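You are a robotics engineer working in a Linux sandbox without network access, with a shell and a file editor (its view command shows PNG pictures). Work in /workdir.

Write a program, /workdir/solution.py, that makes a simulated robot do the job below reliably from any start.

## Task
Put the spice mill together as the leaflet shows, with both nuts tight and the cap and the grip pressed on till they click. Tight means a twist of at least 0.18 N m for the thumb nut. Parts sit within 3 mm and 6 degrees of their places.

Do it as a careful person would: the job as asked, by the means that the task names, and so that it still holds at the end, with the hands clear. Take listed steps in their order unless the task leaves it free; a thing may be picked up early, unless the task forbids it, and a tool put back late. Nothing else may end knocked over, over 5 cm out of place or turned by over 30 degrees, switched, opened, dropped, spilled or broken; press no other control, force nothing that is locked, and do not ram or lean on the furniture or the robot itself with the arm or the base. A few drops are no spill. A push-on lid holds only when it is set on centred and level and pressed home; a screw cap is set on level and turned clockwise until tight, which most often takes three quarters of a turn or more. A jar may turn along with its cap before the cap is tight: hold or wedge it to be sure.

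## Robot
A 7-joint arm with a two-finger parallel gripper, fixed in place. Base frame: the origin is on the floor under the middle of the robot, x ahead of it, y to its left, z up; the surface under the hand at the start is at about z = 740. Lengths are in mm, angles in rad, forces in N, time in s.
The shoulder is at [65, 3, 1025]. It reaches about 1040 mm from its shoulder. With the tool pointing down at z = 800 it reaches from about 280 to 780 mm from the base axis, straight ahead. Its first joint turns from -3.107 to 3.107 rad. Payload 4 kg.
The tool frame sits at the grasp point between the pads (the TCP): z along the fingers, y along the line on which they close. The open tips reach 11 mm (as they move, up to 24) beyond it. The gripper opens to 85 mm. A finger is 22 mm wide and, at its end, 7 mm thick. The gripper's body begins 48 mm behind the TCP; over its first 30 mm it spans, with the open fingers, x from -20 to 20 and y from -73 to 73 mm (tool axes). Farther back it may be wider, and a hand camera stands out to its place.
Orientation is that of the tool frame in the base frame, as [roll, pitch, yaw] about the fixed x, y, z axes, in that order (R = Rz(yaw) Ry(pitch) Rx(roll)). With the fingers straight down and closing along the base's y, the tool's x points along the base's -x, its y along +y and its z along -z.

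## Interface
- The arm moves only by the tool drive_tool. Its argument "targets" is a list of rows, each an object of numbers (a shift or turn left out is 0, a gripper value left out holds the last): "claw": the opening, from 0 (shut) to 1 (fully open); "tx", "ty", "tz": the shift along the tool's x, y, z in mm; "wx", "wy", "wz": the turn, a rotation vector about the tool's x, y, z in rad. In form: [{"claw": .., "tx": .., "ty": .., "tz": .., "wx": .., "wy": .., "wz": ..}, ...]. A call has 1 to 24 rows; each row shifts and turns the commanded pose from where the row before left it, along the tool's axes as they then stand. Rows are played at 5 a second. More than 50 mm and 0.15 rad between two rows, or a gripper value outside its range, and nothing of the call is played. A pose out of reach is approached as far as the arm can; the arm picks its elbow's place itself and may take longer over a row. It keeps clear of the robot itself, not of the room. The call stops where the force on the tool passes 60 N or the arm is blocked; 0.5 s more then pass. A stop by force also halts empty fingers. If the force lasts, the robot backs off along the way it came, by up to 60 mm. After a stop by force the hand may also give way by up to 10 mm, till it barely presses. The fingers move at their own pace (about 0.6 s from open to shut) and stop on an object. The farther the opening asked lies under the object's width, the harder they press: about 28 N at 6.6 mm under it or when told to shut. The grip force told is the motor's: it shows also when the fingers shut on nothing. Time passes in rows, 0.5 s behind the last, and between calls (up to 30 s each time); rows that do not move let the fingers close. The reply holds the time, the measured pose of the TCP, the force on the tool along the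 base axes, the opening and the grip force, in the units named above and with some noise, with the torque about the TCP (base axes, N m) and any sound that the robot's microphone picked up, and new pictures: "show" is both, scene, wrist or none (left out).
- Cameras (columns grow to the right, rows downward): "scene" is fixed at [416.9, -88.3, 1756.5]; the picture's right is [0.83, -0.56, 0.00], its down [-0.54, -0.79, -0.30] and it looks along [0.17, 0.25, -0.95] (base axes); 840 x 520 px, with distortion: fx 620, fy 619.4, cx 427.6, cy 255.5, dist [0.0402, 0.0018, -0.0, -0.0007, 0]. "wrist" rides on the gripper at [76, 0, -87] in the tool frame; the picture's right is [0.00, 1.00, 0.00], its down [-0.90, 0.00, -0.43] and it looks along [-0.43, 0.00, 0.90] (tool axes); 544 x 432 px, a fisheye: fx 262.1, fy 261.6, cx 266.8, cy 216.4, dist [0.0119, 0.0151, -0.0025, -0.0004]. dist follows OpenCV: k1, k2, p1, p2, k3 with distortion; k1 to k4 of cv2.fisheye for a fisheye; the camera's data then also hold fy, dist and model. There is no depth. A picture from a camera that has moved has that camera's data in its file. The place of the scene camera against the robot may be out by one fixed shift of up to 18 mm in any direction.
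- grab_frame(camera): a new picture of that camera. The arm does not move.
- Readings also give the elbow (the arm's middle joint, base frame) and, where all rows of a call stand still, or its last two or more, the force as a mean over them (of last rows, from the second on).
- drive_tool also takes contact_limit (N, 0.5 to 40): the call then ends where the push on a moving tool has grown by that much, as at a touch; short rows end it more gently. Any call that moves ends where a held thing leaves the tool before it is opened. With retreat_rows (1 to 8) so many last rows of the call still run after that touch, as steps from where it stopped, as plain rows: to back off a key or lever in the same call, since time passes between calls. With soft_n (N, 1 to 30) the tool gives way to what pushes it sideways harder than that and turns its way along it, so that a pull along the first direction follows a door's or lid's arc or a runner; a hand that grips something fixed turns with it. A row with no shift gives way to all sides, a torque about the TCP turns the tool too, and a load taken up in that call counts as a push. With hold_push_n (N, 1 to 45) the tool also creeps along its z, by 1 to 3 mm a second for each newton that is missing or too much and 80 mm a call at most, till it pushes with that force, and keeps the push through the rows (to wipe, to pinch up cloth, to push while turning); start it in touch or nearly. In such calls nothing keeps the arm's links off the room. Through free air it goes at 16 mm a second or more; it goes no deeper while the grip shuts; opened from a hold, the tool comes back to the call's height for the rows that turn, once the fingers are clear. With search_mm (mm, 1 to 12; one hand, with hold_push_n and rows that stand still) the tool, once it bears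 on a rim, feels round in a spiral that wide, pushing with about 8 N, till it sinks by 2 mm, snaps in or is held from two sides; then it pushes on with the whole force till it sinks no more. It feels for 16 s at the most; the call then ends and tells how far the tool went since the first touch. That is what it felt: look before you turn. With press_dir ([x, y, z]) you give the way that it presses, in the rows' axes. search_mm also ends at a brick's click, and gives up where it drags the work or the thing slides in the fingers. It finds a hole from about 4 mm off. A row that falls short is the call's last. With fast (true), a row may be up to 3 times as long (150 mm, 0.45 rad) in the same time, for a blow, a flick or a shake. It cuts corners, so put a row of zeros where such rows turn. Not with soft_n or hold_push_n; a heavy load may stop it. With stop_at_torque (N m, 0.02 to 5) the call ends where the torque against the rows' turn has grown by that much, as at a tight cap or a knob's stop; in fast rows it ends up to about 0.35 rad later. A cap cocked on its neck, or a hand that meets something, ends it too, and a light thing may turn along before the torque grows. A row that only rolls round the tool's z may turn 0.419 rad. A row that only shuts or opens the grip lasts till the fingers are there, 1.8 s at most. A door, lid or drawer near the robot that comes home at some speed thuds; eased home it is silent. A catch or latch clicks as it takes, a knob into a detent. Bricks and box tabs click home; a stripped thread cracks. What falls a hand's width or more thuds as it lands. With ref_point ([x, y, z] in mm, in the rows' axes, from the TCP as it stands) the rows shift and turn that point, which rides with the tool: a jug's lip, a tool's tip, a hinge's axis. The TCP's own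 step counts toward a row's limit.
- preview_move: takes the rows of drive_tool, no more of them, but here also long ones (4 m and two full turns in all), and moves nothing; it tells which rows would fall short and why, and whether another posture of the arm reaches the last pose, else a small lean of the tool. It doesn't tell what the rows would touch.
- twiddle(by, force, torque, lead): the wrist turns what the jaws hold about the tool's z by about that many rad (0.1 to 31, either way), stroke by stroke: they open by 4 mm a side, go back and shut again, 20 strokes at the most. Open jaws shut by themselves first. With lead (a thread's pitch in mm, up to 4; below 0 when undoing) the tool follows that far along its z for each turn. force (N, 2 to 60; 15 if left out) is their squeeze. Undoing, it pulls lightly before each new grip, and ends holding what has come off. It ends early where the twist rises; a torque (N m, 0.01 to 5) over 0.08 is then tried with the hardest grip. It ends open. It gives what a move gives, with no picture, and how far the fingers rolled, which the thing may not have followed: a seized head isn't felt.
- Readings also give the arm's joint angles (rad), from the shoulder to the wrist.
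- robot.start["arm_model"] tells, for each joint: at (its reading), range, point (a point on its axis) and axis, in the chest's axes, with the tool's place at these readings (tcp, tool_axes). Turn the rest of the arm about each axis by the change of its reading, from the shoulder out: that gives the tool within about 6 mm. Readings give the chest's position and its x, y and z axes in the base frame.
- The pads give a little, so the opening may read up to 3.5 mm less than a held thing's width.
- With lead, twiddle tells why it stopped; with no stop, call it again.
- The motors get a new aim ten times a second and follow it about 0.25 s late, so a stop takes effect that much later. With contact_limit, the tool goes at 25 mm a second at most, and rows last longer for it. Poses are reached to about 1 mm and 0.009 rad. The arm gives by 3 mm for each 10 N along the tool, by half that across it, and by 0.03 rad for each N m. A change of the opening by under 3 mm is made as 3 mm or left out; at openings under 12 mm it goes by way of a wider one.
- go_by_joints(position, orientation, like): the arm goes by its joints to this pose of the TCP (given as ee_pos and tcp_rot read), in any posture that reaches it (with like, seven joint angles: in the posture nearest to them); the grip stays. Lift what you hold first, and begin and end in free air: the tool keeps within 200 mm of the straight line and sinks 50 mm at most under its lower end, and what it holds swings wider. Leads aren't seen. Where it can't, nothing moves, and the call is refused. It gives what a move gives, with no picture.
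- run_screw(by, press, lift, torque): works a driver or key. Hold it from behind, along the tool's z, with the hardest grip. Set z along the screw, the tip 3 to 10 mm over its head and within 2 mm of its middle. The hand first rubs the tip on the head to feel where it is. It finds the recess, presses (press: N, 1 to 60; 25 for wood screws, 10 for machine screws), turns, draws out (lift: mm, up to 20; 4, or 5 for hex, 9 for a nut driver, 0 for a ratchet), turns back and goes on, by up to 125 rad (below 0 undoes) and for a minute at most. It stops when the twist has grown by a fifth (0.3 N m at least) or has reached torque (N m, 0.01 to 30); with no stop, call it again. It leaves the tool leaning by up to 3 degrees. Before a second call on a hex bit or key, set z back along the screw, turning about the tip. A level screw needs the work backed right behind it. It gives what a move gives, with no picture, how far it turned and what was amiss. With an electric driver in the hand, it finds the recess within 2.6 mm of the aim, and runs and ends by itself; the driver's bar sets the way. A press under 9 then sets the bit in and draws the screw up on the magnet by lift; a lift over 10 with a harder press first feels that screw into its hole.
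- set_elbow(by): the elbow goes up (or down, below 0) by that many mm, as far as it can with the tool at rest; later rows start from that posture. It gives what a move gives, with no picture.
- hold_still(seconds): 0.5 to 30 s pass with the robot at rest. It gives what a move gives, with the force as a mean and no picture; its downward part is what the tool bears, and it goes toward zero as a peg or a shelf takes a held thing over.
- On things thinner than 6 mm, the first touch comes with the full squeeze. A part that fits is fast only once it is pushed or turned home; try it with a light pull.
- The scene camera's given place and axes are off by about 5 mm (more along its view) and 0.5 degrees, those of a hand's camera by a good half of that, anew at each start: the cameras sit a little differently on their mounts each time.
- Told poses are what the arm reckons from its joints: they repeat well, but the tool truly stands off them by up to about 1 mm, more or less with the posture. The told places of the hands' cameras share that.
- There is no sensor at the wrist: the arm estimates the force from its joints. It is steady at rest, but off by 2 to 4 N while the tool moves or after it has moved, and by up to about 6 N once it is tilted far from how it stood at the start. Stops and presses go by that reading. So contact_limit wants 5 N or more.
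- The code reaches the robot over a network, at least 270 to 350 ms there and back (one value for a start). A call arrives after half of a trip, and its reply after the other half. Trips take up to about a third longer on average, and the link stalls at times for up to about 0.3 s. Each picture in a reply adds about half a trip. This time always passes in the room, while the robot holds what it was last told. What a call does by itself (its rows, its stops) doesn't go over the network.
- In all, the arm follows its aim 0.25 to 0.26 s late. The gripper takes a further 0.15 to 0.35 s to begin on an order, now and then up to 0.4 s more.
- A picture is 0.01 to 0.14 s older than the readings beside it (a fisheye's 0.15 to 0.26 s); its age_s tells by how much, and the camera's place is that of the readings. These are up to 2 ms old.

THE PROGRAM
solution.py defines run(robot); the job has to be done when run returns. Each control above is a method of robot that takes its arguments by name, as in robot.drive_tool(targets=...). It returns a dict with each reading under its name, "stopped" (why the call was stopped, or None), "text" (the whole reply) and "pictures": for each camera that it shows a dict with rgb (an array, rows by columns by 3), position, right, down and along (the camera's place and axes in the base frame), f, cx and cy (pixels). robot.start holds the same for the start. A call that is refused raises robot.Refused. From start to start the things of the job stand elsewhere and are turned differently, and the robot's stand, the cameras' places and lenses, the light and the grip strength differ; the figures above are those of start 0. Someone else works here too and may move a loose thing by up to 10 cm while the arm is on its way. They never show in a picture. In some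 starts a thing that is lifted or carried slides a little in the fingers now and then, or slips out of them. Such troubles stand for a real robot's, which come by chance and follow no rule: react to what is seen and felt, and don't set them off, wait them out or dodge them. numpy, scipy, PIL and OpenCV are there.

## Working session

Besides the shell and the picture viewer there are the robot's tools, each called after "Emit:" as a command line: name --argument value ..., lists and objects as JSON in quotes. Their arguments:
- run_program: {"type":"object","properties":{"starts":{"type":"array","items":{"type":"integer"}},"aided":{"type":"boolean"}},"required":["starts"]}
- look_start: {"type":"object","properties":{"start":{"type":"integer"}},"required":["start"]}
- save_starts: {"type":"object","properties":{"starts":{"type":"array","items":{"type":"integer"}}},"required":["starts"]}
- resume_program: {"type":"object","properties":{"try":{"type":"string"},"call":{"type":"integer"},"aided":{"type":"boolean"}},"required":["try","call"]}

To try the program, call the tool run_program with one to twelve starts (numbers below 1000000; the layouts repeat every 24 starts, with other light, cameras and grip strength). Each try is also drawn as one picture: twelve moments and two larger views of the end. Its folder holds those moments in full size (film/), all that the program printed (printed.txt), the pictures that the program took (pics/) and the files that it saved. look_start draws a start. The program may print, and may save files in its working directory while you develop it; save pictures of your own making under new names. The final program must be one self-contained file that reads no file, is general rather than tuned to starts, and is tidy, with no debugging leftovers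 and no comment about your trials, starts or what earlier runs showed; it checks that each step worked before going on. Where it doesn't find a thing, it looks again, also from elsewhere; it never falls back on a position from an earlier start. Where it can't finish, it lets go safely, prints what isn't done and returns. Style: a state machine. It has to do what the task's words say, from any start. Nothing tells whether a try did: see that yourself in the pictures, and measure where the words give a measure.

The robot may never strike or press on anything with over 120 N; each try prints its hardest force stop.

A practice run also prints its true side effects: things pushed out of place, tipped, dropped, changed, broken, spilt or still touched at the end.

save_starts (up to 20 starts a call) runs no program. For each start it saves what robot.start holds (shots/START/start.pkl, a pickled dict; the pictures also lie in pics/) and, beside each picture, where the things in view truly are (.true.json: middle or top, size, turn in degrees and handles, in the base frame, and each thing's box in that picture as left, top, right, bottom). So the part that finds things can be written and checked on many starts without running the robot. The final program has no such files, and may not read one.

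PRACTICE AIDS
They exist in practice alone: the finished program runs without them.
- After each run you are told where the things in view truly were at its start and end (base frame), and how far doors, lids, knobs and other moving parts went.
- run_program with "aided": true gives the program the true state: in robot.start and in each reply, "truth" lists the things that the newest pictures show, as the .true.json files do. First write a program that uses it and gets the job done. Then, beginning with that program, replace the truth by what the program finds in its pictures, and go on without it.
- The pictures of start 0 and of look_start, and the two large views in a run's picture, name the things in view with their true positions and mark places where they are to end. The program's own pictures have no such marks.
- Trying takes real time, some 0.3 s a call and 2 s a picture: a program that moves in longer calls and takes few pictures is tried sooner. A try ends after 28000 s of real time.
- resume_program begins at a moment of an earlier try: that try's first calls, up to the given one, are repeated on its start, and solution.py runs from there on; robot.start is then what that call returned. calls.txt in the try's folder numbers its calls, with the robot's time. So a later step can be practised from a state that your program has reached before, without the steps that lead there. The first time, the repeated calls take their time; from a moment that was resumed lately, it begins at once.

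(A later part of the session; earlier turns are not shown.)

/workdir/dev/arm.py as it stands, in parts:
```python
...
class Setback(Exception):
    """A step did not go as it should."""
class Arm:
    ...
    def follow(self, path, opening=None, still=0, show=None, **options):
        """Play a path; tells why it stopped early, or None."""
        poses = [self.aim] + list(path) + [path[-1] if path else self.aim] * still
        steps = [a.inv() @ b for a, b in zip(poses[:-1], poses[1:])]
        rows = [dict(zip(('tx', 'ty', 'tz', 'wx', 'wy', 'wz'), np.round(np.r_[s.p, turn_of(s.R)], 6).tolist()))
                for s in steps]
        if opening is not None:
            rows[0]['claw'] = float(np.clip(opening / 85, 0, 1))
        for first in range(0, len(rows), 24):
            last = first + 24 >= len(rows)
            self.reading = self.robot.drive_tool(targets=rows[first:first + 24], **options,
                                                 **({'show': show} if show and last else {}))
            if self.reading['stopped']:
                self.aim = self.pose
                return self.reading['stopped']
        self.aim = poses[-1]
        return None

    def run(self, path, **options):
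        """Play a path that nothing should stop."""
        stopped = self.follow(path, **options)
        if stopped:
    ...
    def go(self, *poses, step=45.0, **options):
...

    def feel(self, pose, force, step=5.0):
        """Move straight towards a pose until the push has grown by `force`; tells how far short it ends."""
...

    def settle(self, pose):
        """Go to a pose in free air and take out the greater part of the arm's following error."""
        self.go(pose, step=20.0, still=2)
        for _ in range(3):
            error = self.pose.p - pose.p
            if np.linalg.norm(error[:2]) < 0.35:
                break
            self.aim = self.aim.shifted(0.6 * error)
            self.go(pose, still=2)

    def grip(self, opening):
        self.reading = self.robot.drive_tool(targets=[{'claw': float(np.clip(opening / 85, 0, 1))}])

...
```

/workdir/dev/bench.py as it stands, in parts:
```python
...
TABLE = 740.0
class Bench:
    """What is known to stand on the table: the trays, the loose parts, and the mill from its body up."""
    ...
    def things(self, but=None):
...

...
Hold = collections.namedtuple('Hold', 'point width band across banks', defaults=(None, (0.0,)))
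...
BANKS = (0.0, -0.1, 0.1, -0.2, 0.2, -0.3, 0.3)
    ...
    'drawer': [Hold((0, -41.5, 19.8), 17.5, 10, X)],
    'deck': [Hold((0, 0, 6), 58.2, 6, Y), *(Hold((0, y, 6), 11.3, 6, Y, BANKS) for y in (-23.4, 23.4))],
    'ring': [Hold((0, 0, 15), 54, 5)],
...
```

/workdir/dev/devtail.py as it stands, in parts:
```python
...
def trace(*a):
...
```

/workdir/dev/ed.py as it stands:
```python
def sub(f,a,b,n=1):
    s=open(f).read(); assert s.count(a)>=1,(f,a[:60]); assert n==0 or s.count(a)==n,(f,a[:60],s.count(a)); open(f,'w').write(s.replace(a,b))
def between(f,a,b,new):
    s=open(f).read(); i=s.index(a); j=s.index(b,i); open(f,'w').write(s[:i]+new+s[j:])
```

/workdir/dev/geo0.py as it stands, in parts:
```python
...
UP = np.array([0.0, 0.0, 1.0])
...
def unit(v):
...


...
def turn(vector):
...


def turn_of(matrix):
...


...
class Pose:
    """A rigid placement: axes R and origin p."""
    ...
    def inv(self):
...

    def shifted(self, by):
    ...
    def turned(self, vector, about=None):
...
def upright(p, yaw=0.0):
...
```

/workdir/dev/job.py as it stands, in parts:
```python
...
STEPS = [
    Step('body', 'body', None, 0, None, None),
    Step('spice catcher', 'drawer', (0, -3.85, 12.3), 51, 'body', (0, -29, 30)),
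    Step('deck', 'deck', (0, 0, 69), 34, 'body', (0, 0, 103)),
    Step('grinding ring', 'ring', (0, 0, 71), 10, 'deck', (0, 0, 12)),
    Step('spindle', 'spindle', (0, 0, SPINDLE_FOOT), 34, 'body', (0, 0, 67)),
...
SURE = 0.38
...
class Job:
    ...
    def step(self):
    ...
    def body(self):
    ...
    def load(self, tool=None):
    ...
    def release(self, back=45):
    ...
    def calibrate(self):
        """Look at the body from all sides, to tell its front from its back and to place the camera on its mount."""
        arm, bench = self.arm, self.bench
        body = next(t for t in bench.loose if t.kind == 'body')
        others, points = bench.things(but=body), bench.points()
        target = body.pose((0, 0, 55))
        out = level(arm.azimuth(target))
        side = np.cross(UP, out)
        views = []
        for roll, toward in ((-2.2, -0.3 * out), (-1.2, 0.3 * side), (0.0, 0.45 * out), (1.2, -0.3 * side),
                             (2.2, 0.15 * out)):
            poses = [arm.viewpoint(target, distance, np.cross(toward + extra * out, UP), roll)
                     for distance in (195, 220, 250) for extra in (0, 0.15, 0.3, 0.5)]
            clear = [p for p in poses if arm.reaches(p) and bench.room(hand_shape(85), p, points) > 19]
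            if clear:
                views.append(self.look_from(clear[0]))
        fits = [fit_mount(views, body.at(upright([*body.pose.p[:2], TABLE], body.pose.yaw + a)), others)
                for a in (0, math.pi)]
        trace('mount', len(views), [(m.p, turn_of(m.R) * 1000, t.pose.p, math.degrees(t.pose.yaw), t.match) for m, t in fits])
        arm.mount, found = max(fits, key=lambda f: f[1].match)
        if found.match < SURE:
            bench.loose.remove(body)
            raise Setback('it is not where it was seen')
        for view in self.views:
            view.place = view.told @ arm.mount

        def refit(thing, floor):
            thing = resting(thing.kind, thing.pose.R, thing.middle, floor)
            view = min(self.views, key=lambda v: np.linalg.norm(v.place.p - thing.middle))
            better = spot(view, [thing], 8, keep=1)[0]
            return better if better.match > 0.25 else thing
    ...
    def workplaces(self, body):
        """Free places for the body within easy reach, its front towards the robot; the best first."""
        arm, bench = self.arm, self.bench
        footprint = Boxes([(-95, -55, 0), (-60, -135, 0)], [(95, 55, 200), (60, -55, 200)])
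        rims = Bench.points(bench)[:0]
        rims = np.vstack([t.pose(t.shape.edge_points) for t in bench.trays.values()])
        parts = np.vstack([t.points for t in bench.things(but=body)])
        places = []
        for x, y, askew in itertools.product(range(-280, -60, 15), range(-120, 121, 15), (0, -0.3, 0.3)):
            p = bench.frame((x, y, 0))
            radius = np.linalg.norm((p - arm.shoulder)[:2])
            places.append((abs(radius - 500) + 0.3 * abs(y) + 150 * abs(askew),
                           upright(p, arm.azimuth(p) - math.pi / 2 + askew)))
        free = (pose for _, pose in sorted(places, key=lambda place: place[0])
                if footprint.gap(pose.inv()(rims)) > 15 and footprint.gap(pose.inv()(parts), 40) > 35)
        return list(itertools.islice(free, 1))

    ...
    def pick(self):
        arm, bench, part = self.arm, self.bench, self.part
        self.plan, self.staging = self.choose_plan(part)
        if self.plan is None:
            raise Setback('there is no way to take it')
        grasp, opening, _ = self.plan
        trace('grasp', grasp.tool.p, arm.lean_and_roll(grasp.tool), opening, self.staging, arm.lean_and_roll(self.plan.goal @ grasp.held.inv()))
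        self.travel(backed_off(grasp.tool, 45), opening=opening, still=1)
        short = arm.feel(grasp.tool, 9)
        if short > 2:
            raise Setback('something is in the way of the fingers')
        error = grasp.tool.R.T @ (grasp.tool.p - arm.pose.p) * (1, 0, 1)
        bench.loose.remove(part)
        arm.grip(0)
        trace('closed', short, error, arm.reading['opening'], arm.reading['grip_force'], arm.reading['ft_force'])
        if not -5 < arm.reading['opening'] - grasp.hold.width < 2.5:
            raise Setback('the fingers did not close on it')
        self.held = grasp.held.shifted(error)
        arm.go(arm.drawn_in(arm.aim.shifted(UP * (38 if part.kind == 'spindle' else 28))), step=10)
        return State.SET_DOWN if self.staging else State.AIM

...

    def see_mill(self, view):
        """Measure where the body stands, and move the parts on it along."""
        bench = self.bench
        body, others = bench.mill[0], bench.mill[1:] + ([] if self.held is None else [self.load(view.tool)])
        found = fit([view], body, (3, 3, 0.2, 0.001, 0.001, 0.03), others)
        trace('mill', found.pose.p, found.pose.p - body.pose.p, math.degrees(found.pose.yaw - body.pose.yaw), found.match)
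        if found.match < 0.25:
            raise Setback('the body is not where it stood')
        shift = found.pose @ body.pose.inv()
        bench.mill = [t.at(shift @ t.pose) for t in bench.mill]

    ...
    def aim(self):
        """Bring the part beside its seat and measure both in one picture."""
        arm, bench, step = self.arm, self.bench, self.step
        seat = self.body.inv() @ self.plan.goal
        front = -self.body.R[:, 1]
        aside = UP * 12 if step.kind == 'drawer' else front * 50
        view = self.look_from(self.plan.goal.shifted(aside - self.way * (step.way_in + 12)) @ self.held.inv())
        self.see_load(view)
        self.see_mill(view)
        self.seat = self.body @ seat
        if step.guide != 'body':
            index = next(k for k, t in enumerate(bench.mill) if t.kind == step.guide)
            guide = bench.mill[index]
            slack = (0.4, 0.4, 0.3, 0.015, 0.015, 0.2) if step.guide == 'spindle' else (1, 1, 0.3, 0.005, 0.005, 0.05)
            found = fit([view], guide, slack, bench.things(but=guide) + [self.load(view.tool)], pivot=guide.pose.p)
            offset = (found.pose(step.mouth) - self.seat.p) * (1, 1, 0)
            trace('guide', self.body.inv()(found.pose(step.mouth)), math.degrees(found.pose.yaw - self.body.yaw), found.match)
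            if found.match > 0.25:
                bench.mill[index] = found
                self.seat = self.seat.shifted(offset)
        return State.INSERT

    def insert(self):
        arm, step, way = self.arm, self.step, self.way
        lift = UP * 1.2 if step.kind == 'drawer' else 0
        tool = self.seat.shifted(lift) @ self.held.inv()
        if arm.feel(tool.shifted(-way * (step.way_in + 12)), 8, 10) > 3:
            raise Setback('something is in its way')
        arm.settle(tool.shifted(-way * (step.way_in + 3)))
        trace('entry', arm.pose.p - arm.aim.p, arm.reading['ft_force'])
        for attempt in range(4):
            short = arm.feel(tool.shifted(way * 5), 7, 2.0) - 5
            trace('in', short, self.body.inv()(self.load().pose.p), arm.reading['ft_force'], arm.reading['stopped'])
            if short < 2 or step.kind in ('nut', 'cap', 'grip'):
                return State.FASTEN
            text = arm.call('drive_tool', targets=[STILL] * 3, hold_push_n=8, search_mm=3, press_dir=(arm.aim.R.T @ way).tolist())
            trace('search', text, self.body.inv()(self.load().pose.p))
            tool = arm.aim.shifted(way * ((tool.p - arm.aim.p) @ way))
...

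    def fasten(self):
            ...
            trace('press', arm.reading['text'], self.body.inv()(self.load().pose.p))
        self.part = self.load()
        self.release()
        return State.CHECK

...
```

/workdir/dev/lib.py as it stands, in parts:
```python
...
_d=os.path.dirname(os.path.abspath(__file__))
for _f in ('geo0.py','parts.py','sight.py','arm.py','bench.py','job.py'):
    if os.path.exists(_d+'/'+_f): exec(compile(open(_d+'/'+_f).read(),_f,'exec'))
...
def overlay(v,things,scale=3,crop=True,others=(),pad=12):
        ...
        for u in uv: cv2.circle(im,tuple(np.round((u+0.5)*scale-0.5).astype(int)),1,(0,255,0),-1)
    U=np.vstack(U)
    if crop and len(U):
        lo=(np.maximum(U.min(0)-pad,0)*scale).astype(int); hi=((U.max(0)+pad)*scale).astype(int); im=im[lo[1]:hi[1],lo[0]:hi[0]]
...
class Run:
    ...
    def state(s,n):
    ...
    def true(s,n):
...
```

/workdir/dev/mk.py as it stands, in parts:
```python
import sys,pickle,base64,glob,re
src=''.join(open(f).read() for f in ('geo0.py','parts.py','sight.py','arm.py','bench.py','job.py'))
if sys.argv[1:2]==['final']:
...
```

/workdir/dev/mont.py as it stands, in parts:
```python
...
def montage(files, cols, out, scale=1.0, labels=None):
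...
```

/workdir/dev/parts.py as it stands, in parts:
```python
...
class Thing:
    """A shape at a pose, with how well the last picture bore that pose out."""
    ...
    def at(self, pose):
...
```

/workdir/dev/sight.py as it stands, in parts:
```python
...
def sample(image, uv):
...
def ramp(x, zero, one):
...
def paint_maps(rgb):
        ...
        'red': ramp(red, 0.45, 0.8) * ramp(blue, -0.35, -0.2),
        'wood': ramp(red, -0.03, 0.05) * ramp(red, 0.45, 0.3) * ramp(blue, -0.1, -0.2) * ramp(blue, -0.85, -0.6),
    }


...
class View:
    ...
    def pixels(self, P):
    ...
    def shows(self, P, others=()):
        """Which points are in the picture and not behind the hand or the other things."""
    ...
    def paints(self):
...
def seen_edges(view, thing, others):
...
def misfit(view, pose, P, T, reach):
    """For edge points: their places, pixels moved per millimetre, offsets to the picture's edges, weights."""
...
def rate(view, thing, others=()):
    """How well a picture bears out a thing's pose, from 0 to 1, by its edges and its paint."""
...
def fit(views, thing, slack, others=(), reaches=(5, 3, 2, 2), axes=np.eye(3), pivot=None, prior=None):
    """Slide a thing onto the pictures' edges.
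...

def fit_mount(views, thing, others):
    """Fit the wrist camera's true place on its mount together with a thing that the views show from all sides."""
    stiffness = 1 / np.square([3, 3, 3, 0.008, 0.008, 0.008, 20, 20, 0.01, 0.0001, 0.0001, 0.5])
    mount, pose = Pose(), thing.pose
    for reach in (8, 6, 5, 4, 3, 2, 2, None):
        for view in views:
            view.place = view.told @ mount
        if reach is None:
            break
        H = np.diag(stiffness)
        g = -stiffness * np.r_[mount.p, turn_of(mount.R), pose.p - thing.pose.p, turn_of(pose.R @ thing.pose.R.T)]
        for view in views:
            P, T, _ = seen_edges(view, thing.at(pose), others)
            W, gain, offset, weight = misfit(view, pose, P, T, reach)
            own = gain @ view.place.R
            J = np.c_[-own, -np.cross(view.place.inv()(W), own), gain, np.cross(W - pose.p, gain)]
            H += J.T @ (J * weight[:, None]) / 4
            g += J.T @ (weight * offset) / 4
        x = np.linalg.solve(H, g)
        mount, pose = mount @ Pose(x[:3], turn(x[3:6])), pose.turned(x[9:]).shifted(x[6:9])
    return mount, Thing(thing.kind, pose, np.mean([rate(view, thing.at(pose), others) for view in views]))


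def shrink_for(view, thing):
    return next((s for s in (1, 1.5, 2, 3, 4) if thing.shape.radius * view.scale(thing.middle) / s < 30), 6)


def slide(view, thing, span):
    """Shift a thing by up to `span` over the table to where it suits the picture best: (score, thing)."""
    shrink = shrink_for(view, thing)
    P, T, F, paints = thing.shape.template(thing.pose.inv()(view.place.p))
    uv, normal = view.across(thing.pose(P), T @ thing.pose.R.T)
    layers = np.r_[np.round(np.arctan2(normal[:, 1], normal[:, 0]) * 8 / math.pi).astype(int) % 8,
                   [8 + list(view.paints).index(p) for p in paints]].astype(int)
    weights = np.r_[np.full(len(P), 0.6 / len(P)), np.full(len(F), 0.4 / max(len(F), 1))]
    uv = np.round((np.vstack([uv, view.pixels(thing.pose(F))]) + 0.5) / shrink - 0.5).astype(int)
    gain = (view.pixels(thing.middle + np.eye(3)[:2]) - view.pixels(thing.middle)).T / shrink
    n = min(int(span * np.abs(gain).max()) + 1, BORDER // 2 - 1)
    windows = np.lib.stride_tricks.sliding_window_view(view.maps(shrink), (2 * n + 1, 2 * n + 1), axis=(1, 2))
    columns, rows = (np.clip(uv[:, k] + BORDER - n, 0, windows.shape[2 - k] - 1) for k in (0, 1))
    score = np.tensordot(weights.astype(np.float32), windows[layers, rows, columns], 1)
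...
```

View /workdir/dev/m1.png

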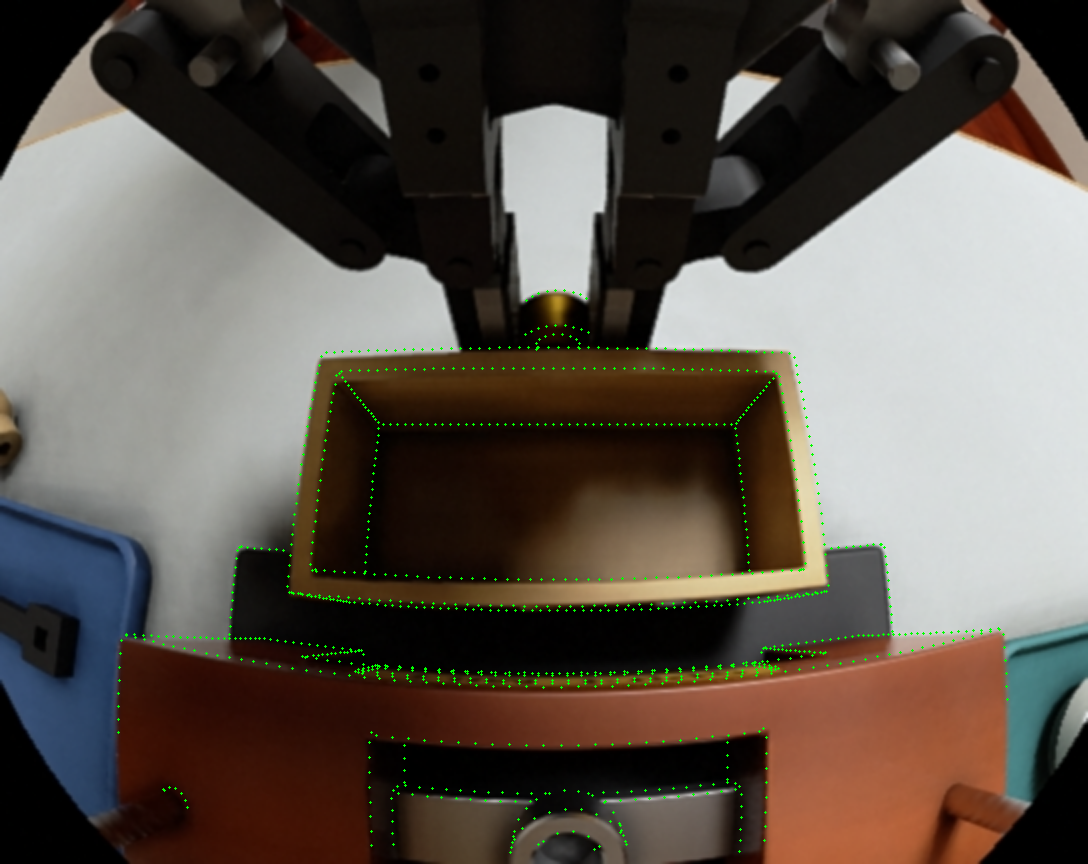

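```bash
cd /workdir/dev; python - <<'E'
from ed import *
sub('sight.py',"""        'wood': ramp(red, -0.03, 0.05) * ramp(red, 0.45, 0.3) * ramp(blue, -0.1, -0.2) * ramp(blue, -0.85, -0.6),
""","""        'wood': np.maximum(ramp(red, 0.45, 0.3) * ramp(blue, -0.1, -0.2) * ramp(blue, -0.85, -0.6),
                           0.7 * ramp(light, 0.55, 0.4) * ramp(blue, -0.3, -0.5)) * ramp(red, -0.03, 0.05),
""")
between('sight.py','def fit_mount','def shrink_for','''def fit_mount(views, thing, others):
    """Fit the wrist camera's true place on its mount together with a thing that the views show from all sides."""
    stiffness = 1 / np.square([3, 3, 3, 0.008, 0.008, 0.008, 20, 20, 0.01, 0.0001, 0.0001, 0.5])
    mount, pose = Pose(), thing.pose
    for view in views:
        view.place = view.told
    for reach in (8, 6, 5, 4, 3, 2, 2):
        H = np.diag(stiffness)
        g = -stiffness * np.r_[mount.p, turn_of(mount.R), pose.p - thing.pose.p, turn_of(pose.R @ thing.pose.R.T)]
        for view in views:
            P, T, _ = seen_edges(view, thing.at(pose), others)
            W, gain, offset, weight = misfit(view, pose, P, T, reach)
            own = gain @ view.place.R
            J = np.c_[-own, -np.cross(view.place.inv()(W), own), gain, np.cross(W - pose.p, gain)]
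            H += J.T @ (J * weight[:, None]) / 4
            g += J.T @ (weight * offset) / 4
        x = np.linalg.solve(H, g)
        mount, pose = mount @ Pose(x[:3], turn(x[3:6])), pose.turned(x[9:]).shifted(x[6:9])
        for view in views:
            view.place = view.told @ mount
    return mount, Thing(thing.kind, pose, np.mean([rate(view, thing.at(pose), others) for view in views]))


def facing_front(views, body):
    """The body, turned round if its label and its slot show on the other side."""
    marks = {'brass': [(x, -29.5, 59) for x in range(-28, 29, 4)], 'black': [(x, -29, 22) for x in range(-42, 43, 6)]}

    def evidence(pose):
        total = 0.0
        for view, (paint, points) in itertools.product(views, marks.items()):
            P = pose(points)
            uv = view.pixels(P[view.shows(P) & (unit(P - view.place.p) @ pose.R[:, 1] > 0.2)])
            if len(uv):
                total += np.sum(sample(view.paints[paint], uv) - sample(view.paints['brown'], uv))
        return total

    return Thing('body', max(body.pose, body.pose.turned(UP * math.pi), key=evidence), body.match)


''')
between('job.py',"        fits = [fit_mount(views","        if found.match < SURE:\n            bench.loose.remove(body)",'''        body = facing_front(views, body)
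        arm.mount, found = fit_mount(views, body.at(upright([*body.pose.p[:2], TABLE], body.pose.yaw)), others)
        trace('mount', len(views), arm.mount.p, turn_of(arm.mount.R) * 1000, found.pose.p, math.degrees(found.pose.yaw), found.match)
''')
sub('job.py',"""        body = next(t for t in bench.loose if t.kind == 'body')
        others, points = bench.things(but=body), bench.points()
""","""        body = next(t for t in bench.loose if t.kind == 'body')
        others, points = bench.things(but=body), bench.points()
""")
sub('job.py',"            bench.loose.remove(body)\n","            bench.loose = others\n")
sub('job.py',"        rims = Bench.points(bench)[:0]\n","")
E
cat > t7.py <<'E'
from lib import *
import sys
r=Run('008_start3'); st=r.state(4); b=[t for t in st['bench']['loose'] if t.kind=='body'][0]
V=[r.view(n,Pose()) for n in (5,6,7,8,9)]
marks = {'brass': [(x, -29.5, 59) for x in range(-28, 29, 4)], 'black': [(x, -29, 22) for x in range(-42, 43, 6)]}
for pose in (b.pose,b.pose.turned(UP*math.pi)):
  for view in V:
    o=[]
    for paint,points in marks.items():
        P=pose(points); uv = view.pixels(P[view.shows(P) & (unit(P - view.place.p) @ pose.R[:, 1] > 0.2)])
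        if len(uv): o.append((paint,len(uv),round(float(sample(view.paints[paint], uv).mean()),2),round(float(sample(view.paints['brown'], uv).mean()),2)))
    print(round(math.degrees(pose.yaw)),o)
v=r.view(26); t=Thing('drawer',v.tool@r.state(26)['job']['held']); print(rate(v,t))
E
python t7.py; python mk.py 008_start3 24
```

```text
-14 [('brass', 15, 0.39, 0.95), ('black', 2, 1.0, 0.0)]
-14 [('brass', 15, 1.0, 0.03), ('black', 15, 1.0, 0.0)]
-14 []
-14 []
-14 []
166 []
166 []
166 []
166 [('brass', 15, 0.0, 1.0), ('black', 15, 0.0, 0.5)]
166 []
0.34363069532463003
[(24, 'AIM')]
```

Emit:
resume_program --try "008_start3" --call 24 --aided true

```text
start 3: the program ran to its end; ended at 167 s after 26 calls; force stops 0; side effects: none; picture: runs/009_start3/film.png
truly, at the start (base frame, mm): spice mill body middle [594.0, 14.0, 792.0], turned -13.0 degrees; spice catcher middle [660.0, 342.0, 762.0], turned -88.0 degrees; mill deck middle [758.0, 305.0, 756.0], turned -88.0 degrees; grinding ring middle [578.0, 240.0, 755.0], turned -88.0 degrees; grinding spindle middle [663.0, 232.0, 805.0], turned -88.0 degrees; brass hopper middle [748.0, -216.0, 767.0], turned -90.0 degrees; hopper cover middle [659.0, -156.0, 750.0], turned -90.0 degrees; red collar middle [658.0, -236.0, 750.0], turned -90.0 degrees; crank arm middle [567.0, -174.0, 756.0], turned -90.0 degrees; thumb nut middle [573.0, 380.0, 752.0], turned -88.0 degrees; thumb nut middle [575.0, 318.0, 752.0], turned -88.0 degrees; spindle cap middle [658.0, -296.0, 753.0], turned -90.0 degrees; crank grip middle [493.0, -216.0, 753.0], turned 60.0 degrees; teal mill tray middle [666.0, 303.0, 749.0], turned -88.0 degrees
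truly, at the end (base frame, mm): spice mill body middle [564.0, 44.0, 792.0], turned -85.0 degrees; spice catcher middle [553.0, 42.0, 771.0], turned -85.0 degrees; mill deck middle [565.0, 44.0, 821.0], turned -85.0 degrees; grinding ring middle [578.0, 240.0, 755.0], turned -88.0 degrees; grinding spindle middle [663.0, 232.0, 805.0], turned -88.0 degrees; brass hopper middle [748.0, -216.0, 767.0], turned -90.0 degrees; hopper cover middle [659.0, -156.0, 750.0], turned -90.0 degrees; red collar middle [658.0, -236.0, 750.0], turned -90.0 degrees; crank arm middle [567.0, -174.0, 756.0], turned -90.0 degrees; thumb nut middle [573.0, 380.0, 752.0], turned -88.0 degrees; thumb nut middle [575.0, 318.0, 752.0], turned -88.0 degrees; spindle cap middle [658.0, -296.0, 753.0], turned -90.0 degrees; crank grip middle [493.0, -216.0, 753.0], turned 60.0 degrees; blue mill tray middle [656.0, -216.0, 746.0], turned -90.0 degrees; teal mill tray middle [666.0, 303.0, 749.0], turned -88.0 degrees; spice mill leaflet middle [927.0, 30.0, 873.0], turned -90.0 degrees
deck: the body is not where it stood
```

```bash
cd /workdir/dev; cat ../runs/009_start3/trace.txt; ls ../runs/009_start3/pics; cat ../runs/009_start3/calls.txt | tail -30 | cut -c1-200
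```

```text
[24] == AIM spice catcher t=99 cpu=0
[26] load [-0.33  0.48  0.7 ] [ 0.   -0.01 -0.01] 0.46
[26] mill [565.01  42.6  740.22] [ 0.63 -0.12 -0.01] 0.09 0.64
[26] == INSERT spice catcher t=106 cpu=1
[30] entry [-0.24 -0.05 -0.47] (1.00, 1.70, -0.20)
[32] in -1.24 [ 0.06 -2.7  13.04] (-1.80, 0.60, 1.00) stopped in row 8: the force on the tool changed by as much as was asked; the commanded pose now lies on the row's line, as far along as the tool got
[32] == FASTEN spice catcher t=121 cpu=1
[34] == CHECK spice catcher t=125 cpu=1
[34] mill [564.94  42.78 740.24] [-0.07  0.18  0.02] -0.06 0.69
[34] check [ 0.94 -1.1  12.37] 0.99 0.25 0.00
[34] == LOCATE deck t=125 cpu=1
[35] close [758.15 304.26 755.44] [-0.6   0.81 -0.05] -88.62 0.02 0.83
[35] == PICK deck t=130 cpu=1
[35] grasp [732.78 303.66 771.14] ([ 0.  -0.1  0. ], 1.17) 29.30 False ([0. 0. 0.], 1.57)
[38] closed -0.94 [ 0.16  0.   -0.94] 9.90 21.50 (0.10, 0.20, 2.70)
[39] == AIM deck t=139 cpu=2
[41] load [-0.46  0.17 11.61] [ 0.   -0.01  0.01] 0.50
[41] mill [564.6   43.34 740.28] [-0.34  0.56  0.04] 0.04 0.74
[41] == INSERT deck t=146 cpu=2
[46] entry [-0.46 -0.09  0.78] (1.00, 0.10, 0.50)
[47] in -4.22 [-0.4  -0.14 64.77] (-0.10, -1.30, 2.80) None
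[47] == FASTEN deck t=161 cpu=2
[49] == CHECK deck t=164 cpu=2
[49] mill [564.34  43.48 740.18] [-0.26  0.14 -0.1 ] -0.09 0.14
[49] SETBACK the body is not where it stood
[49] == RECOVER deck t=164 cpu=2
039_wrist.json
039_wrist.png
049_wrist.json
049_wrist.png
050_wrist.json
050_wrist.png
059_wrist.json
059_wrist.png
069_wrist.json
069_wrist.png
070_scene.json
070_scene.png
070_wrist.json
070_wrist.png
21 93.1 s drive_tool
22 96.0 s drive_tool
23 97.4 s drive_tool
24 99.0 s drive_tool
25 104.9 s drive_tool
26 106.4 s drive_tool
27 108.5 s drive_tool
28 110.1 s drive_tool
29 111.5 s drive_tool
30 113.1 s drive_tool
31 118.8 s drive_tool
32 121.4 s drive_tool
33 122.8 s drive_tool
34 124.9 s drive_tool
35 129.7 s drive_tool
36 132.4 s drive_tool
37 135.3 s drive_tool
38 136.8 s drive_tool
39 139.0 s drive_tool
40 144.8 s drive_tool
41 145.9 s drive_tool
42 149.6 s drive_tool
43 151.1 s drive_tool
44 152.6 s drive_tool
45 154.2 s drive_tool
46 155.6 s drive_tool
47 160.9 s drive_tool
48 162.4 s drive_tool
49 164.5 s drive_tool
50 166.0 s drive_tool
```

```bash
cd /workdir/dev; cat > show.py <<'E'
"""show.py run n [n...] : overlay of the believed state on the pictures of these calls"""
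from lib import *
import sys
r=Run(sys.argv[1]+'*'); ims=[]
scale=float(os.environ.get('S',1.5))
for n in map(int,sys.argv[2:]):
    v=r.view(n); st=r.state(n); j=st['job']; T=list(st['bench']['mill'])+[t for t in st['bench']['loose']]
    if j['held'] is not None and r.shots[n][2]<80: T.append(Thing(STEPS[len(st['bench']['mill'])].kind,v.tool@j['held']))
    im=overlay(v,[] if os.environ.get('RAW') else T,scale,False); cv2.putText(im,str(n),(5,25),0,0.8,(255,255,255),2); ims.append(im)
montage(ims,int(os.environ.get('C',2)),'m1.png')
E
python - <<'E'
from ed import *
sub('lib.py',"    U=np.vstack(U)\n","    U=np.vstack(U) if U else []\n")
E
S=1.3 python show.py 009 34 35 41 49
```

```text
(no output)
```

View /workdir/dev/m1.png

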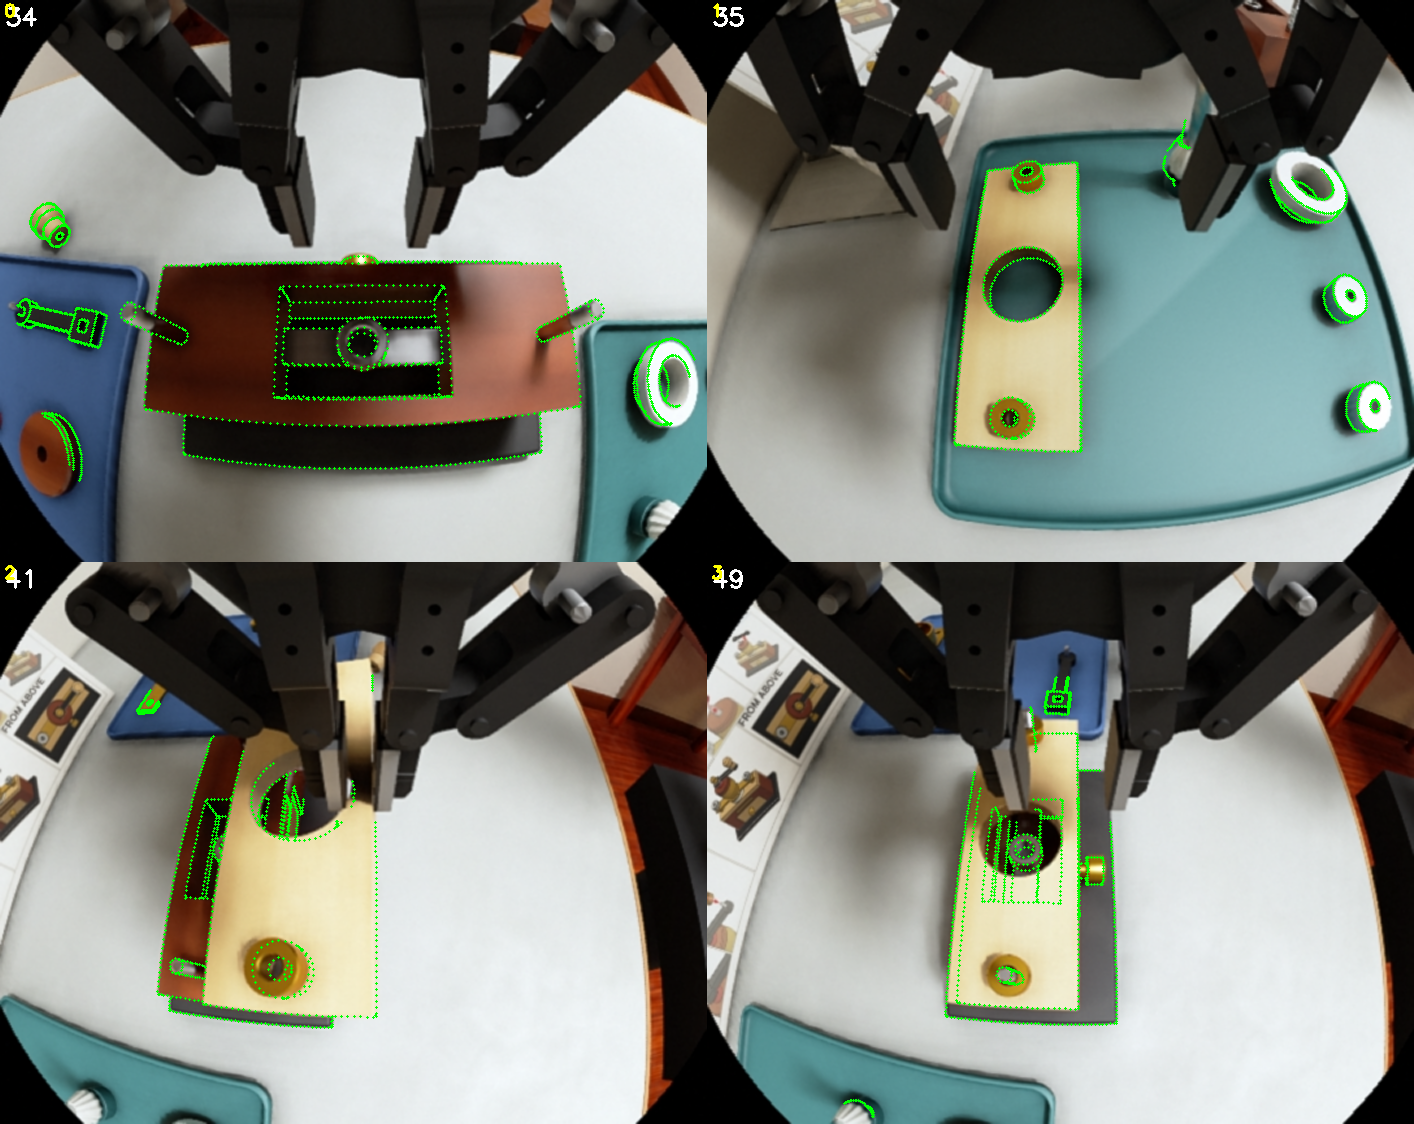

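```bash
cd /workdir/dev; cat > t6.py <<'E'
from lib import *
r=Run('009_start3'); st=r.state(39); v=r.view(41); j=st['job']
e=Thing('deck',v.tool@j['held']); pinch=e.pose(j['plan'].grasp.hold.point)
ims=[overlay(v,[e],2.5,True)]
for slack in [(2.0, 0.5, 0.7, 0.01, 0.03, 0.01),(2.0, 1, 2, 0.1, 0.1, 0.03)]:
  f=fit([v],e,slack,axes=v.tool.R,pivot=pinch,reaches=(8,5,3,2,2))
  print(v.tool.R.T@(f.middle-e.middle),v.tool.R.T@turn_of(f.pose.R@e.pose.R.T),f.match,rate(v,e)); ims.append(overlay(v,[f],2.5,True))
montage(ims,3,'m1.png')
print(e.middle,[t for t in r.true(41) if 'deck' in t['name']]); print([t for t in r.true(34) if 'catcher' in t['name'] or 'body' in t['name']])
E
python t6.py
```

```text
[-0.82  0.39  0.22] [ 0.   -0.05  0.01] 0.3558730849260087 0.134759679100909
[-0.61  0.8   0.19] [ 0.02 -0.08  0.01] 0.38585446740791274 0.134759679100909
[516.2   38.62 866.91] [{'name': 'mill deck', 'centre': [517.0, 39.0, 859.0], 'size': [164.0, 58.0, 22.0], 'yaw': -85.0, 'tilt': 9, 'foot_top_z': [843.0, 874.0]}]
[{'name': 'spice mill body', 'centre': [564.0, 44.0, 792.0], 'size': [190.0, 110.0, 104.0], 'yaw': -85.0, 'tilt': 0, 'foot_top_z': [740.0, 843.0]}, {'name': 'spice catcher', 'centre': [553.0, 42.0, 771.0], 'size': [102.0, 69.0, 34.0], 'yaw': -85.0, 'tilt': 0, 'foot_top_z': [754.0, 788.0]}]
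```

View /workdir/dev/m1.png

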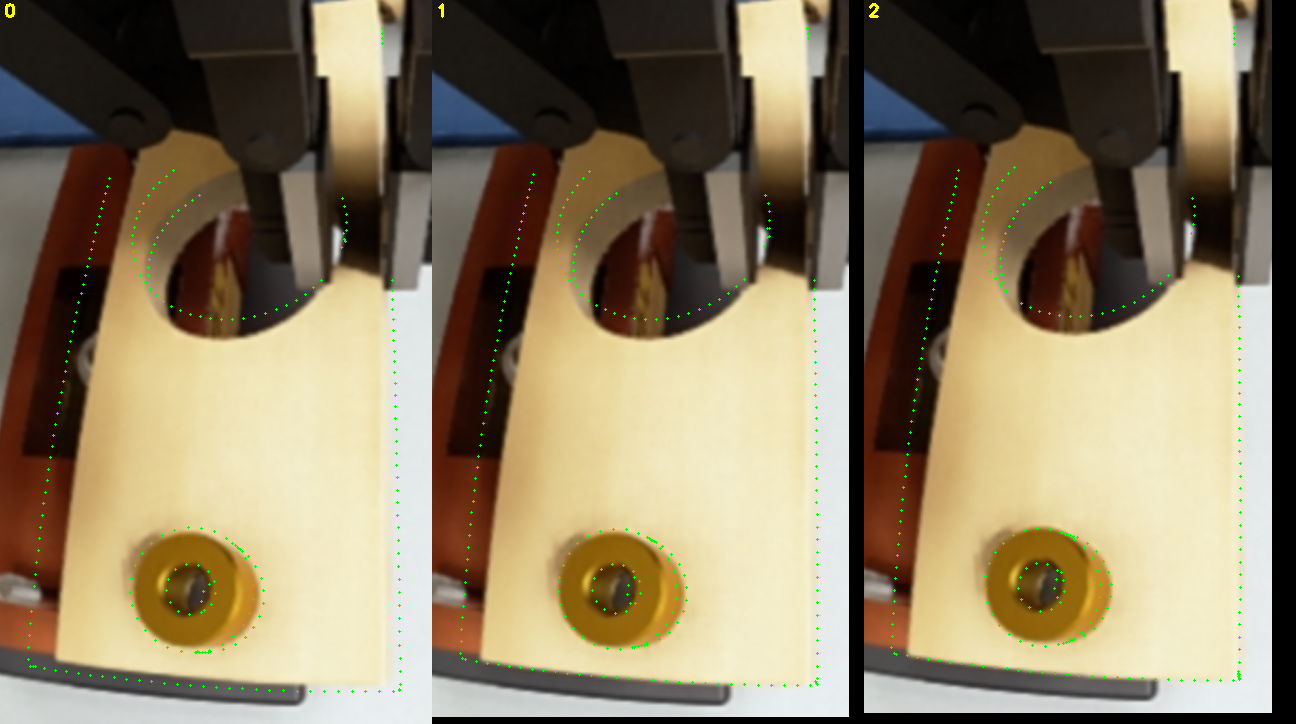

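```bash
cd /workdir/dev; python - <<'E'
from ed import *
sub('bench.py',"""[Hold((0, 0, 6), 58.2, 6, Y), *(Hold((0, y, 6), 11.3, 6, Y, BANKS) for y in (-23.4, 23.4))]""","""[Hold((x, 0, 6), 66, 6, X) for x in (-49.2, 49.2)]""")
between('arm.py','    def settle','    def grip','''    def approach(self, pose, way, legs, force=8.0):
        """Feel along a direction towards a pose, taking out the arm's following error at each of the given
        distances before it; tells how far short it ends."""
        for left in legs:
            stop = pose.shifted(-way * left)
            short = self.feel(stop, force, 5.0 if left > 4 else 2.0)
            trace('leg', left, self.pose.p - stop.p, self.reading['ft_force'])
            if self.reading['stopped'] or short > 4:
                return left + short
            self.aim = self.aim.shifted(self.pose.p - stop.p)
        return left + short

''')
sub('job.py',"""        short = arm.feel(grasp.tool, 9)
        if short > 2:""","""        short = arm.approach(grasp.tool, grasp.tool.R[:, 2], (8, 0))
        if short > 2:""")
sub('job.py',"""        if arm.feel(tool.shifted(-way * (step.way_in + 12)), 8, 10) > 3:
            raise Setback('something is in its way')
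        arm.settle(tool.shifted(-way * (step.way_in + 3)))
        trace('entry', arm.pose.p - arm.aim.p, arm.reading['ft_force'])
""","""        if arm.feel(tool.shifted(-way * (step.way_in + 12)), 8, 10) > 3:
            raise Setback('something is in its way')
        arm.approach(tool, way, (step.way_in + 7, step.way_in + 2))
""")
sub('job.py',"""        self.see_mill(view)
        found = fit([view], Thing(step.kind, self.seat), (1.5, 1.5, 2, 0.04, 0.04, 0.05), bench.mill)""","""        self.see_mill(view, Thing(step.kind, self.seat))
        found = fit([view], Thing(step.kind, self.seat), (1.5, 1.5, 2, 0.04, 0.04, 0.05), bench.mill)""")
sub('job.py',"""    def see_mill(self, view):
        \"\"\"Measure where the body stands, and move the parts on it along.\"\"\"
        bench = self.bench
        body, others = bench.mill[0], bench.mill[1:] + ([] if self.held is None else [self.load(view.tool)])
""","""    def see_mill(self, view, part):
        \"\"\"Measure where the body stands, behind the step's part, and move the parts on it along.\"\"\"
        bench = self.bench
        body, others = bench.mill[0], bench.mill[1:] + [part]
""")
sub('job.py',"""        self.see_mill(view)
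        self.seat =""","""        self.see_mill(view, self.load(view.tool))
        self.seat =""")
sub('job.py',"""        self.part = self.load()
        self.release()""","""        if step.kind == 'drawer':
            arm.go(arm.aim.shifted(-self.way * 1.0 - UP * 0.7))
        self.part = self.load()
        self.release()""")
E
cat t3.py; python mk.py 009_start3 34 LOCATE
```

```text
from lib import *
pics=loadpics('004_start3'); mount=Pose((0.1,0.75,0.97),turn(np.array([-2,2,-5.7])/1000))
b=Thing('body',upright([594.6,13.3,740],math.radians(-13)))
V=[wview(pics[k],mount) for k in (22,26,27,30,31,33)]
b=fit(V,b,RESTING); print(b.pose.p,b.match)
t=Thing('teal tray',upright([666,303,740],math.radians(92)))
V2=[wview(pics[k],mount) for k in (1,2,9,10,12,18)]
t=fit(V2,t,RESTING,reaches=(12,8,5,3,2)); print(t.pose.p,t.match,t.pose.yaw)
a=overlay(V[2],[b],2); c=overlay(V2[3],[t],2); d=overlay(V2[0],[t],2.5)
montage([a,c,d],3,'m1.png')
v=V[2]
# label corners: rays onto the front face
[(34, 'LOCATE')]
```

Emit:
resume_program --try "009_start3" --call 34 --aided true

```text
start 3: the program ran to its end; ended at 131 s after 4 calls; force stops 0; side effects: mill spindle is still touched; picture: runs/010_start3/film.png
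truly, at the start (base frame, mm): spice mill body middle [594.0, 14.0, 792.0], turned -13.0 degrees; spice catcher middle [660.0, 342.0, 762.0], turned -88.0 degrees; mill deck middle [758.0, 305.0, 756.0], turned -88.0 degrees; grinding ring middle [578.0, 240.0, 755.0], turned -88.0 degrees; grinding spindle middle [663.0, 232.0, 805.0], turned -88.0 degrees; brass hopper middle [748.0, -216.0, 767.0], turned -90.0 degrees; hopper cover middle [659.0, -156.0, 750.0], turned -90.0 degrees; red collar middle [658.0, -236.0, 750.0], turned -90.0 degrees; crank arm middle [567.0, -174.0, 756.0], turned -90.0 degrees; thumb nut middle [573.0, 380.0, 752.0], turned -88.0 degrees; thumb nut middle [575.0, 318.0, 752.0], turned -88.0 degrees; spindle cap middle [658.0, -296.0, 753.0], turned -90.0 degrees; crank grip middle [493.0, -216.0, 753.0], turned 60.0 degrees; teal mill tray middle [666.0, 303.0, 749.0], turned -88.0 degrees
truly, at the end (base frame, mm): spice mill body middle [564.0, 44.0, 792.0], turned -85.0 degrees; spice catcher middle [502.0, 38.0, 771.0], turned -88.0 degrees; mill deck middle [758.0, 305.0, 756.0], turned -88.0 degrees; grinding ring middle [578.0, 240.0, 755.0], turned -88.0 degrees; grinding spindle middle [665.0, 233.0, 805.0], turned -88.0 degrees; brass hopper middle [748.0, -216.0, 767.0], turned -90.0 degrees; hopper cover middle [659.0, -156.0, 750.0], turned -90.0 degrees; red collar middle [658.0, -236.0, 750.0], turned -90.0 degrees; crank arm middle [567.0, -174.0, 756.0], turned -90.0 degrees; thumb nut middle [573.0, 380.0, 752.0], turned -88.0 degrees; thumb nut middle [575.0, 318.0, 752.0], turned -88.0 degrees; spindle cap middle [658.0, -296.0, 753.0], turned -90.0 degrees; crank grip middle [493.0, -216.0, 753.0], turned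 60.0 degrees; teal mill tray middle [666.0, 303.0, 749.0], turned -88.0 degrees; spice mill leaflet middle [927.0, 30.0, 873.0], turned -90.0 degrees
deck: something is in the way of the fingers
```

```bash
cd /workdir/dev; cat ../runs/010_start3/trace.txt; tail -18 ../runs/010_start3/calls.txt | tr '\n' ';'; cat ../runs/010_start3/printed.txt
```

```text
[34] == LOCATE deck t=120 cpu=0
[35] close [759.47 302.81 756.11] [ 0.71 -0.64  0.62] -88.53 0.01 0.85
[35] == PICK deck t=124 cpu=1
[35] grasp [758.83 253.58 765.43] ([ 0.   -0.15  0.  ], -0.32) 84 False ([ 0.01 -0.15  0.  ], 0.09)
[37] leg 8 [-46.83  -3.75  14.26] (0.00, 1.50, 1.00)
[37] SETBACK something is in the way of the fingers
[37] == RECOVER deck t=129 cpu=1
21 93.1 s drive_tool;22 96.0 s drive_tool;23 97.4 s drive_tool;24 99.0 s drive_tool;25 104.9 s drive_tool;26 106.4 s drive_tool;27 108.5 s drive_tool;28 110.1 s drive_tool;29 111.5 s drive_tool;30 113.1 s drive_tool;31 115.2 s drive_tool;32 116.9 s drive_tool;33 118.4 s drive_tool;34 120.5 s drive_tool;35 124.5 s drive_tool;36 126.5 s drive_tool;37 129.1 s drive_tool;38 130.5 s drive_tool;deck: something is in the way of the fingers
```

View /workdir/runs/010_start3/film.png

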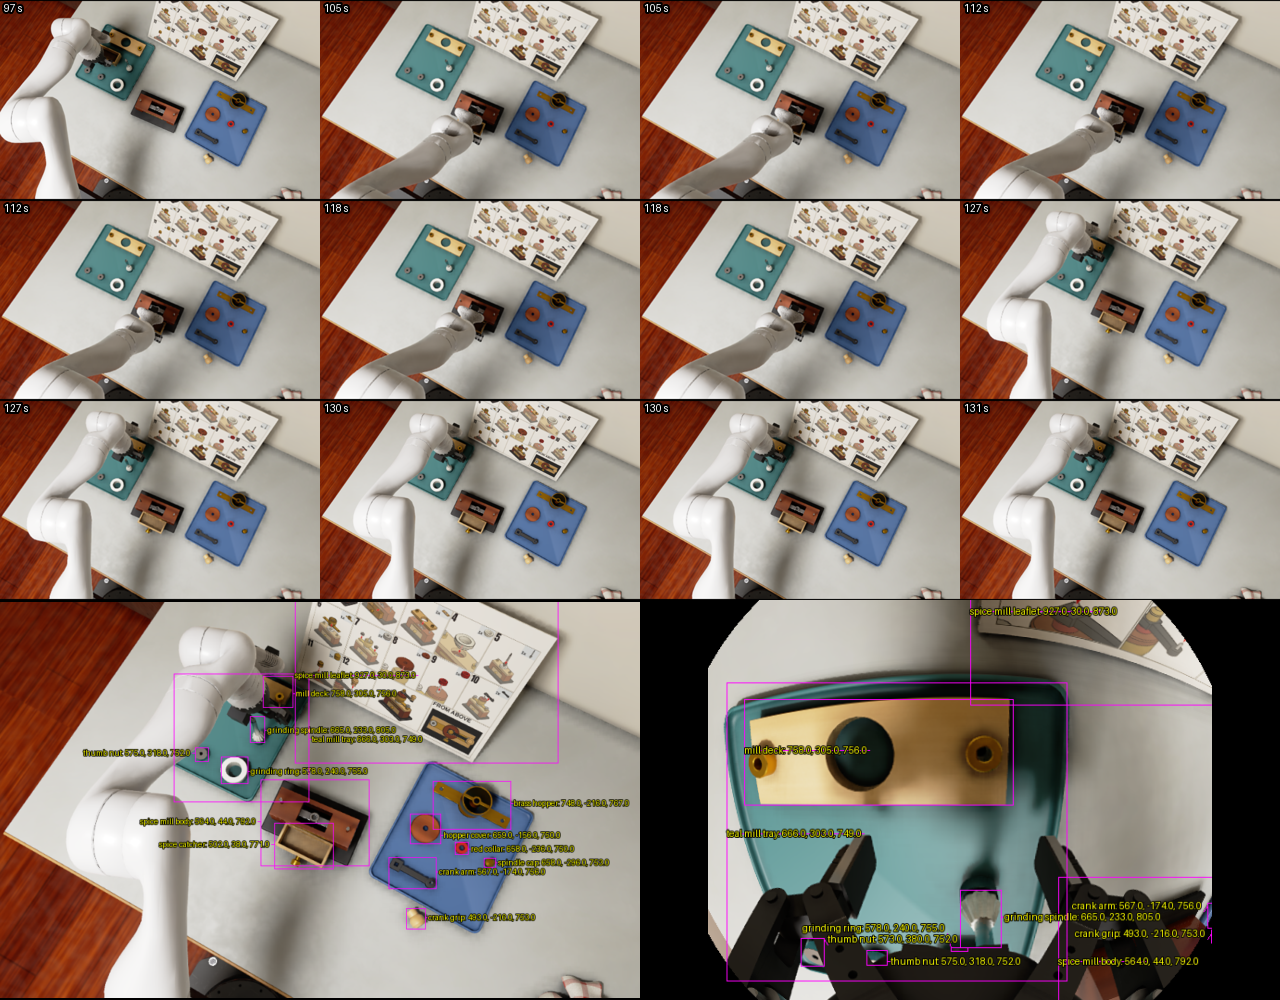

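```bash
cd /workdir/dev; python - <<'E'
from ed import *
sub('arm.py',"""        self.aim = poses[-1]
        return None
""","""        self.aim = poses[-1]
        if not options and np.linalg.norm(self.pose.p - self.aim.p) > 6:
            self.aim = self.pose
            return 'the arm did not get there'
        return None
""")
E
python mk.py
```

```text
(no output)
```

Emit:
run_program --starts '[3]' --aided true

```text
start 3: the program ran to its end; ended at 299 s after 96 calls; force stops 0; side effects: none; picture: runs/011_start3/film.png
truly, at the start (base frame, mm): spice mill body middle [594.0, 14.0, 792.0], turned -13.0 degrees; spice catcher middle [660.0, 342.0, 762.0], turned -88.0 degrees; mill deck middle [758.0, 305.0, 756.0], turned -88.0 degrees; grinding ring middle [578.0, 240.0, 755.0], turned -88.0 degrees; grinding spindle middle [663.0, 232.0, 805.0], turned -88.0 degrees; brass hopper middle [748.0, -216.0, 767.0], turned -90.0 degrees; hopper cover middle [659.0, -156.0, 750.0], turned -90.0 degrees; red collar middle [658.0, -236.0, 750.0], turned -90.0 degrees; crank arm middle [567.0, -174.0, 756.0], turned -90.0 degrees; thumb nut middle [573.0, 380.0, 752.0], turned -88.0 degrees; thumb nut middle [575.0, 318.0, 752.0], turned -88.0 degrees; spindle cap middle [658.0, -296.0, 753.0], turned -90.0 degrees; crank grip middle [493.0, -216.0, 753.0], turned 60.0 degrees; teal mill tray middle [666.0, 303.0, 749.0], turned -88.0 degrees
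truly, at the end (base frame, mm): spice mill body middle [562.0, 45.0, 792.0], turned -85.0 degrees; spice catcher middle [551.0, 43.0, 771.0], turned -85.0 degrees; mill deck middle [562.0, 44.0, 821.0], turned -85.0 degrees; grinding ring middle [563.0, 44.0, 822.0], turned -121.0 degrees; grinding spindle middle [562.0, 45.0, 856.0], turned -99.0 degrees; brass hopper middle [562.0, 45.0, 854.0], turned -85.0 degrees; hopper cover middle [659.0, -156.0, 750.0], turned -90.0 degrees; red collar middle [658.0, -236.0, 750.0], turned -90.0 degrees; crank arm middle [567.0, -174.0, 756.0], turned -90.0 degrees; thumb nut middle [573.0, 380.0, 752.0], turned -88.0 degrees; thumb nut middle [575.0, 318.0, 752.0], turned -88.0 degrees; spindle cap middle [658.0, -296.0, 753.0], turned -90.0 degrees; crank grip middle [493.0, -216.0, 753.0], turned 60.0 degrees; teal mill tray middle [666.0, 302.0, 749.0], turned -88.0 degrees; blue mill tray middle [656.0, -216.0, 746.0], turned -90.0 degrees; spice mill leaflet middle [927.0, 30.0, 873.0], turned -90.0 degrees
hopper: it is not where it was, looking for it
first thumb nut: there is no way to take it
```

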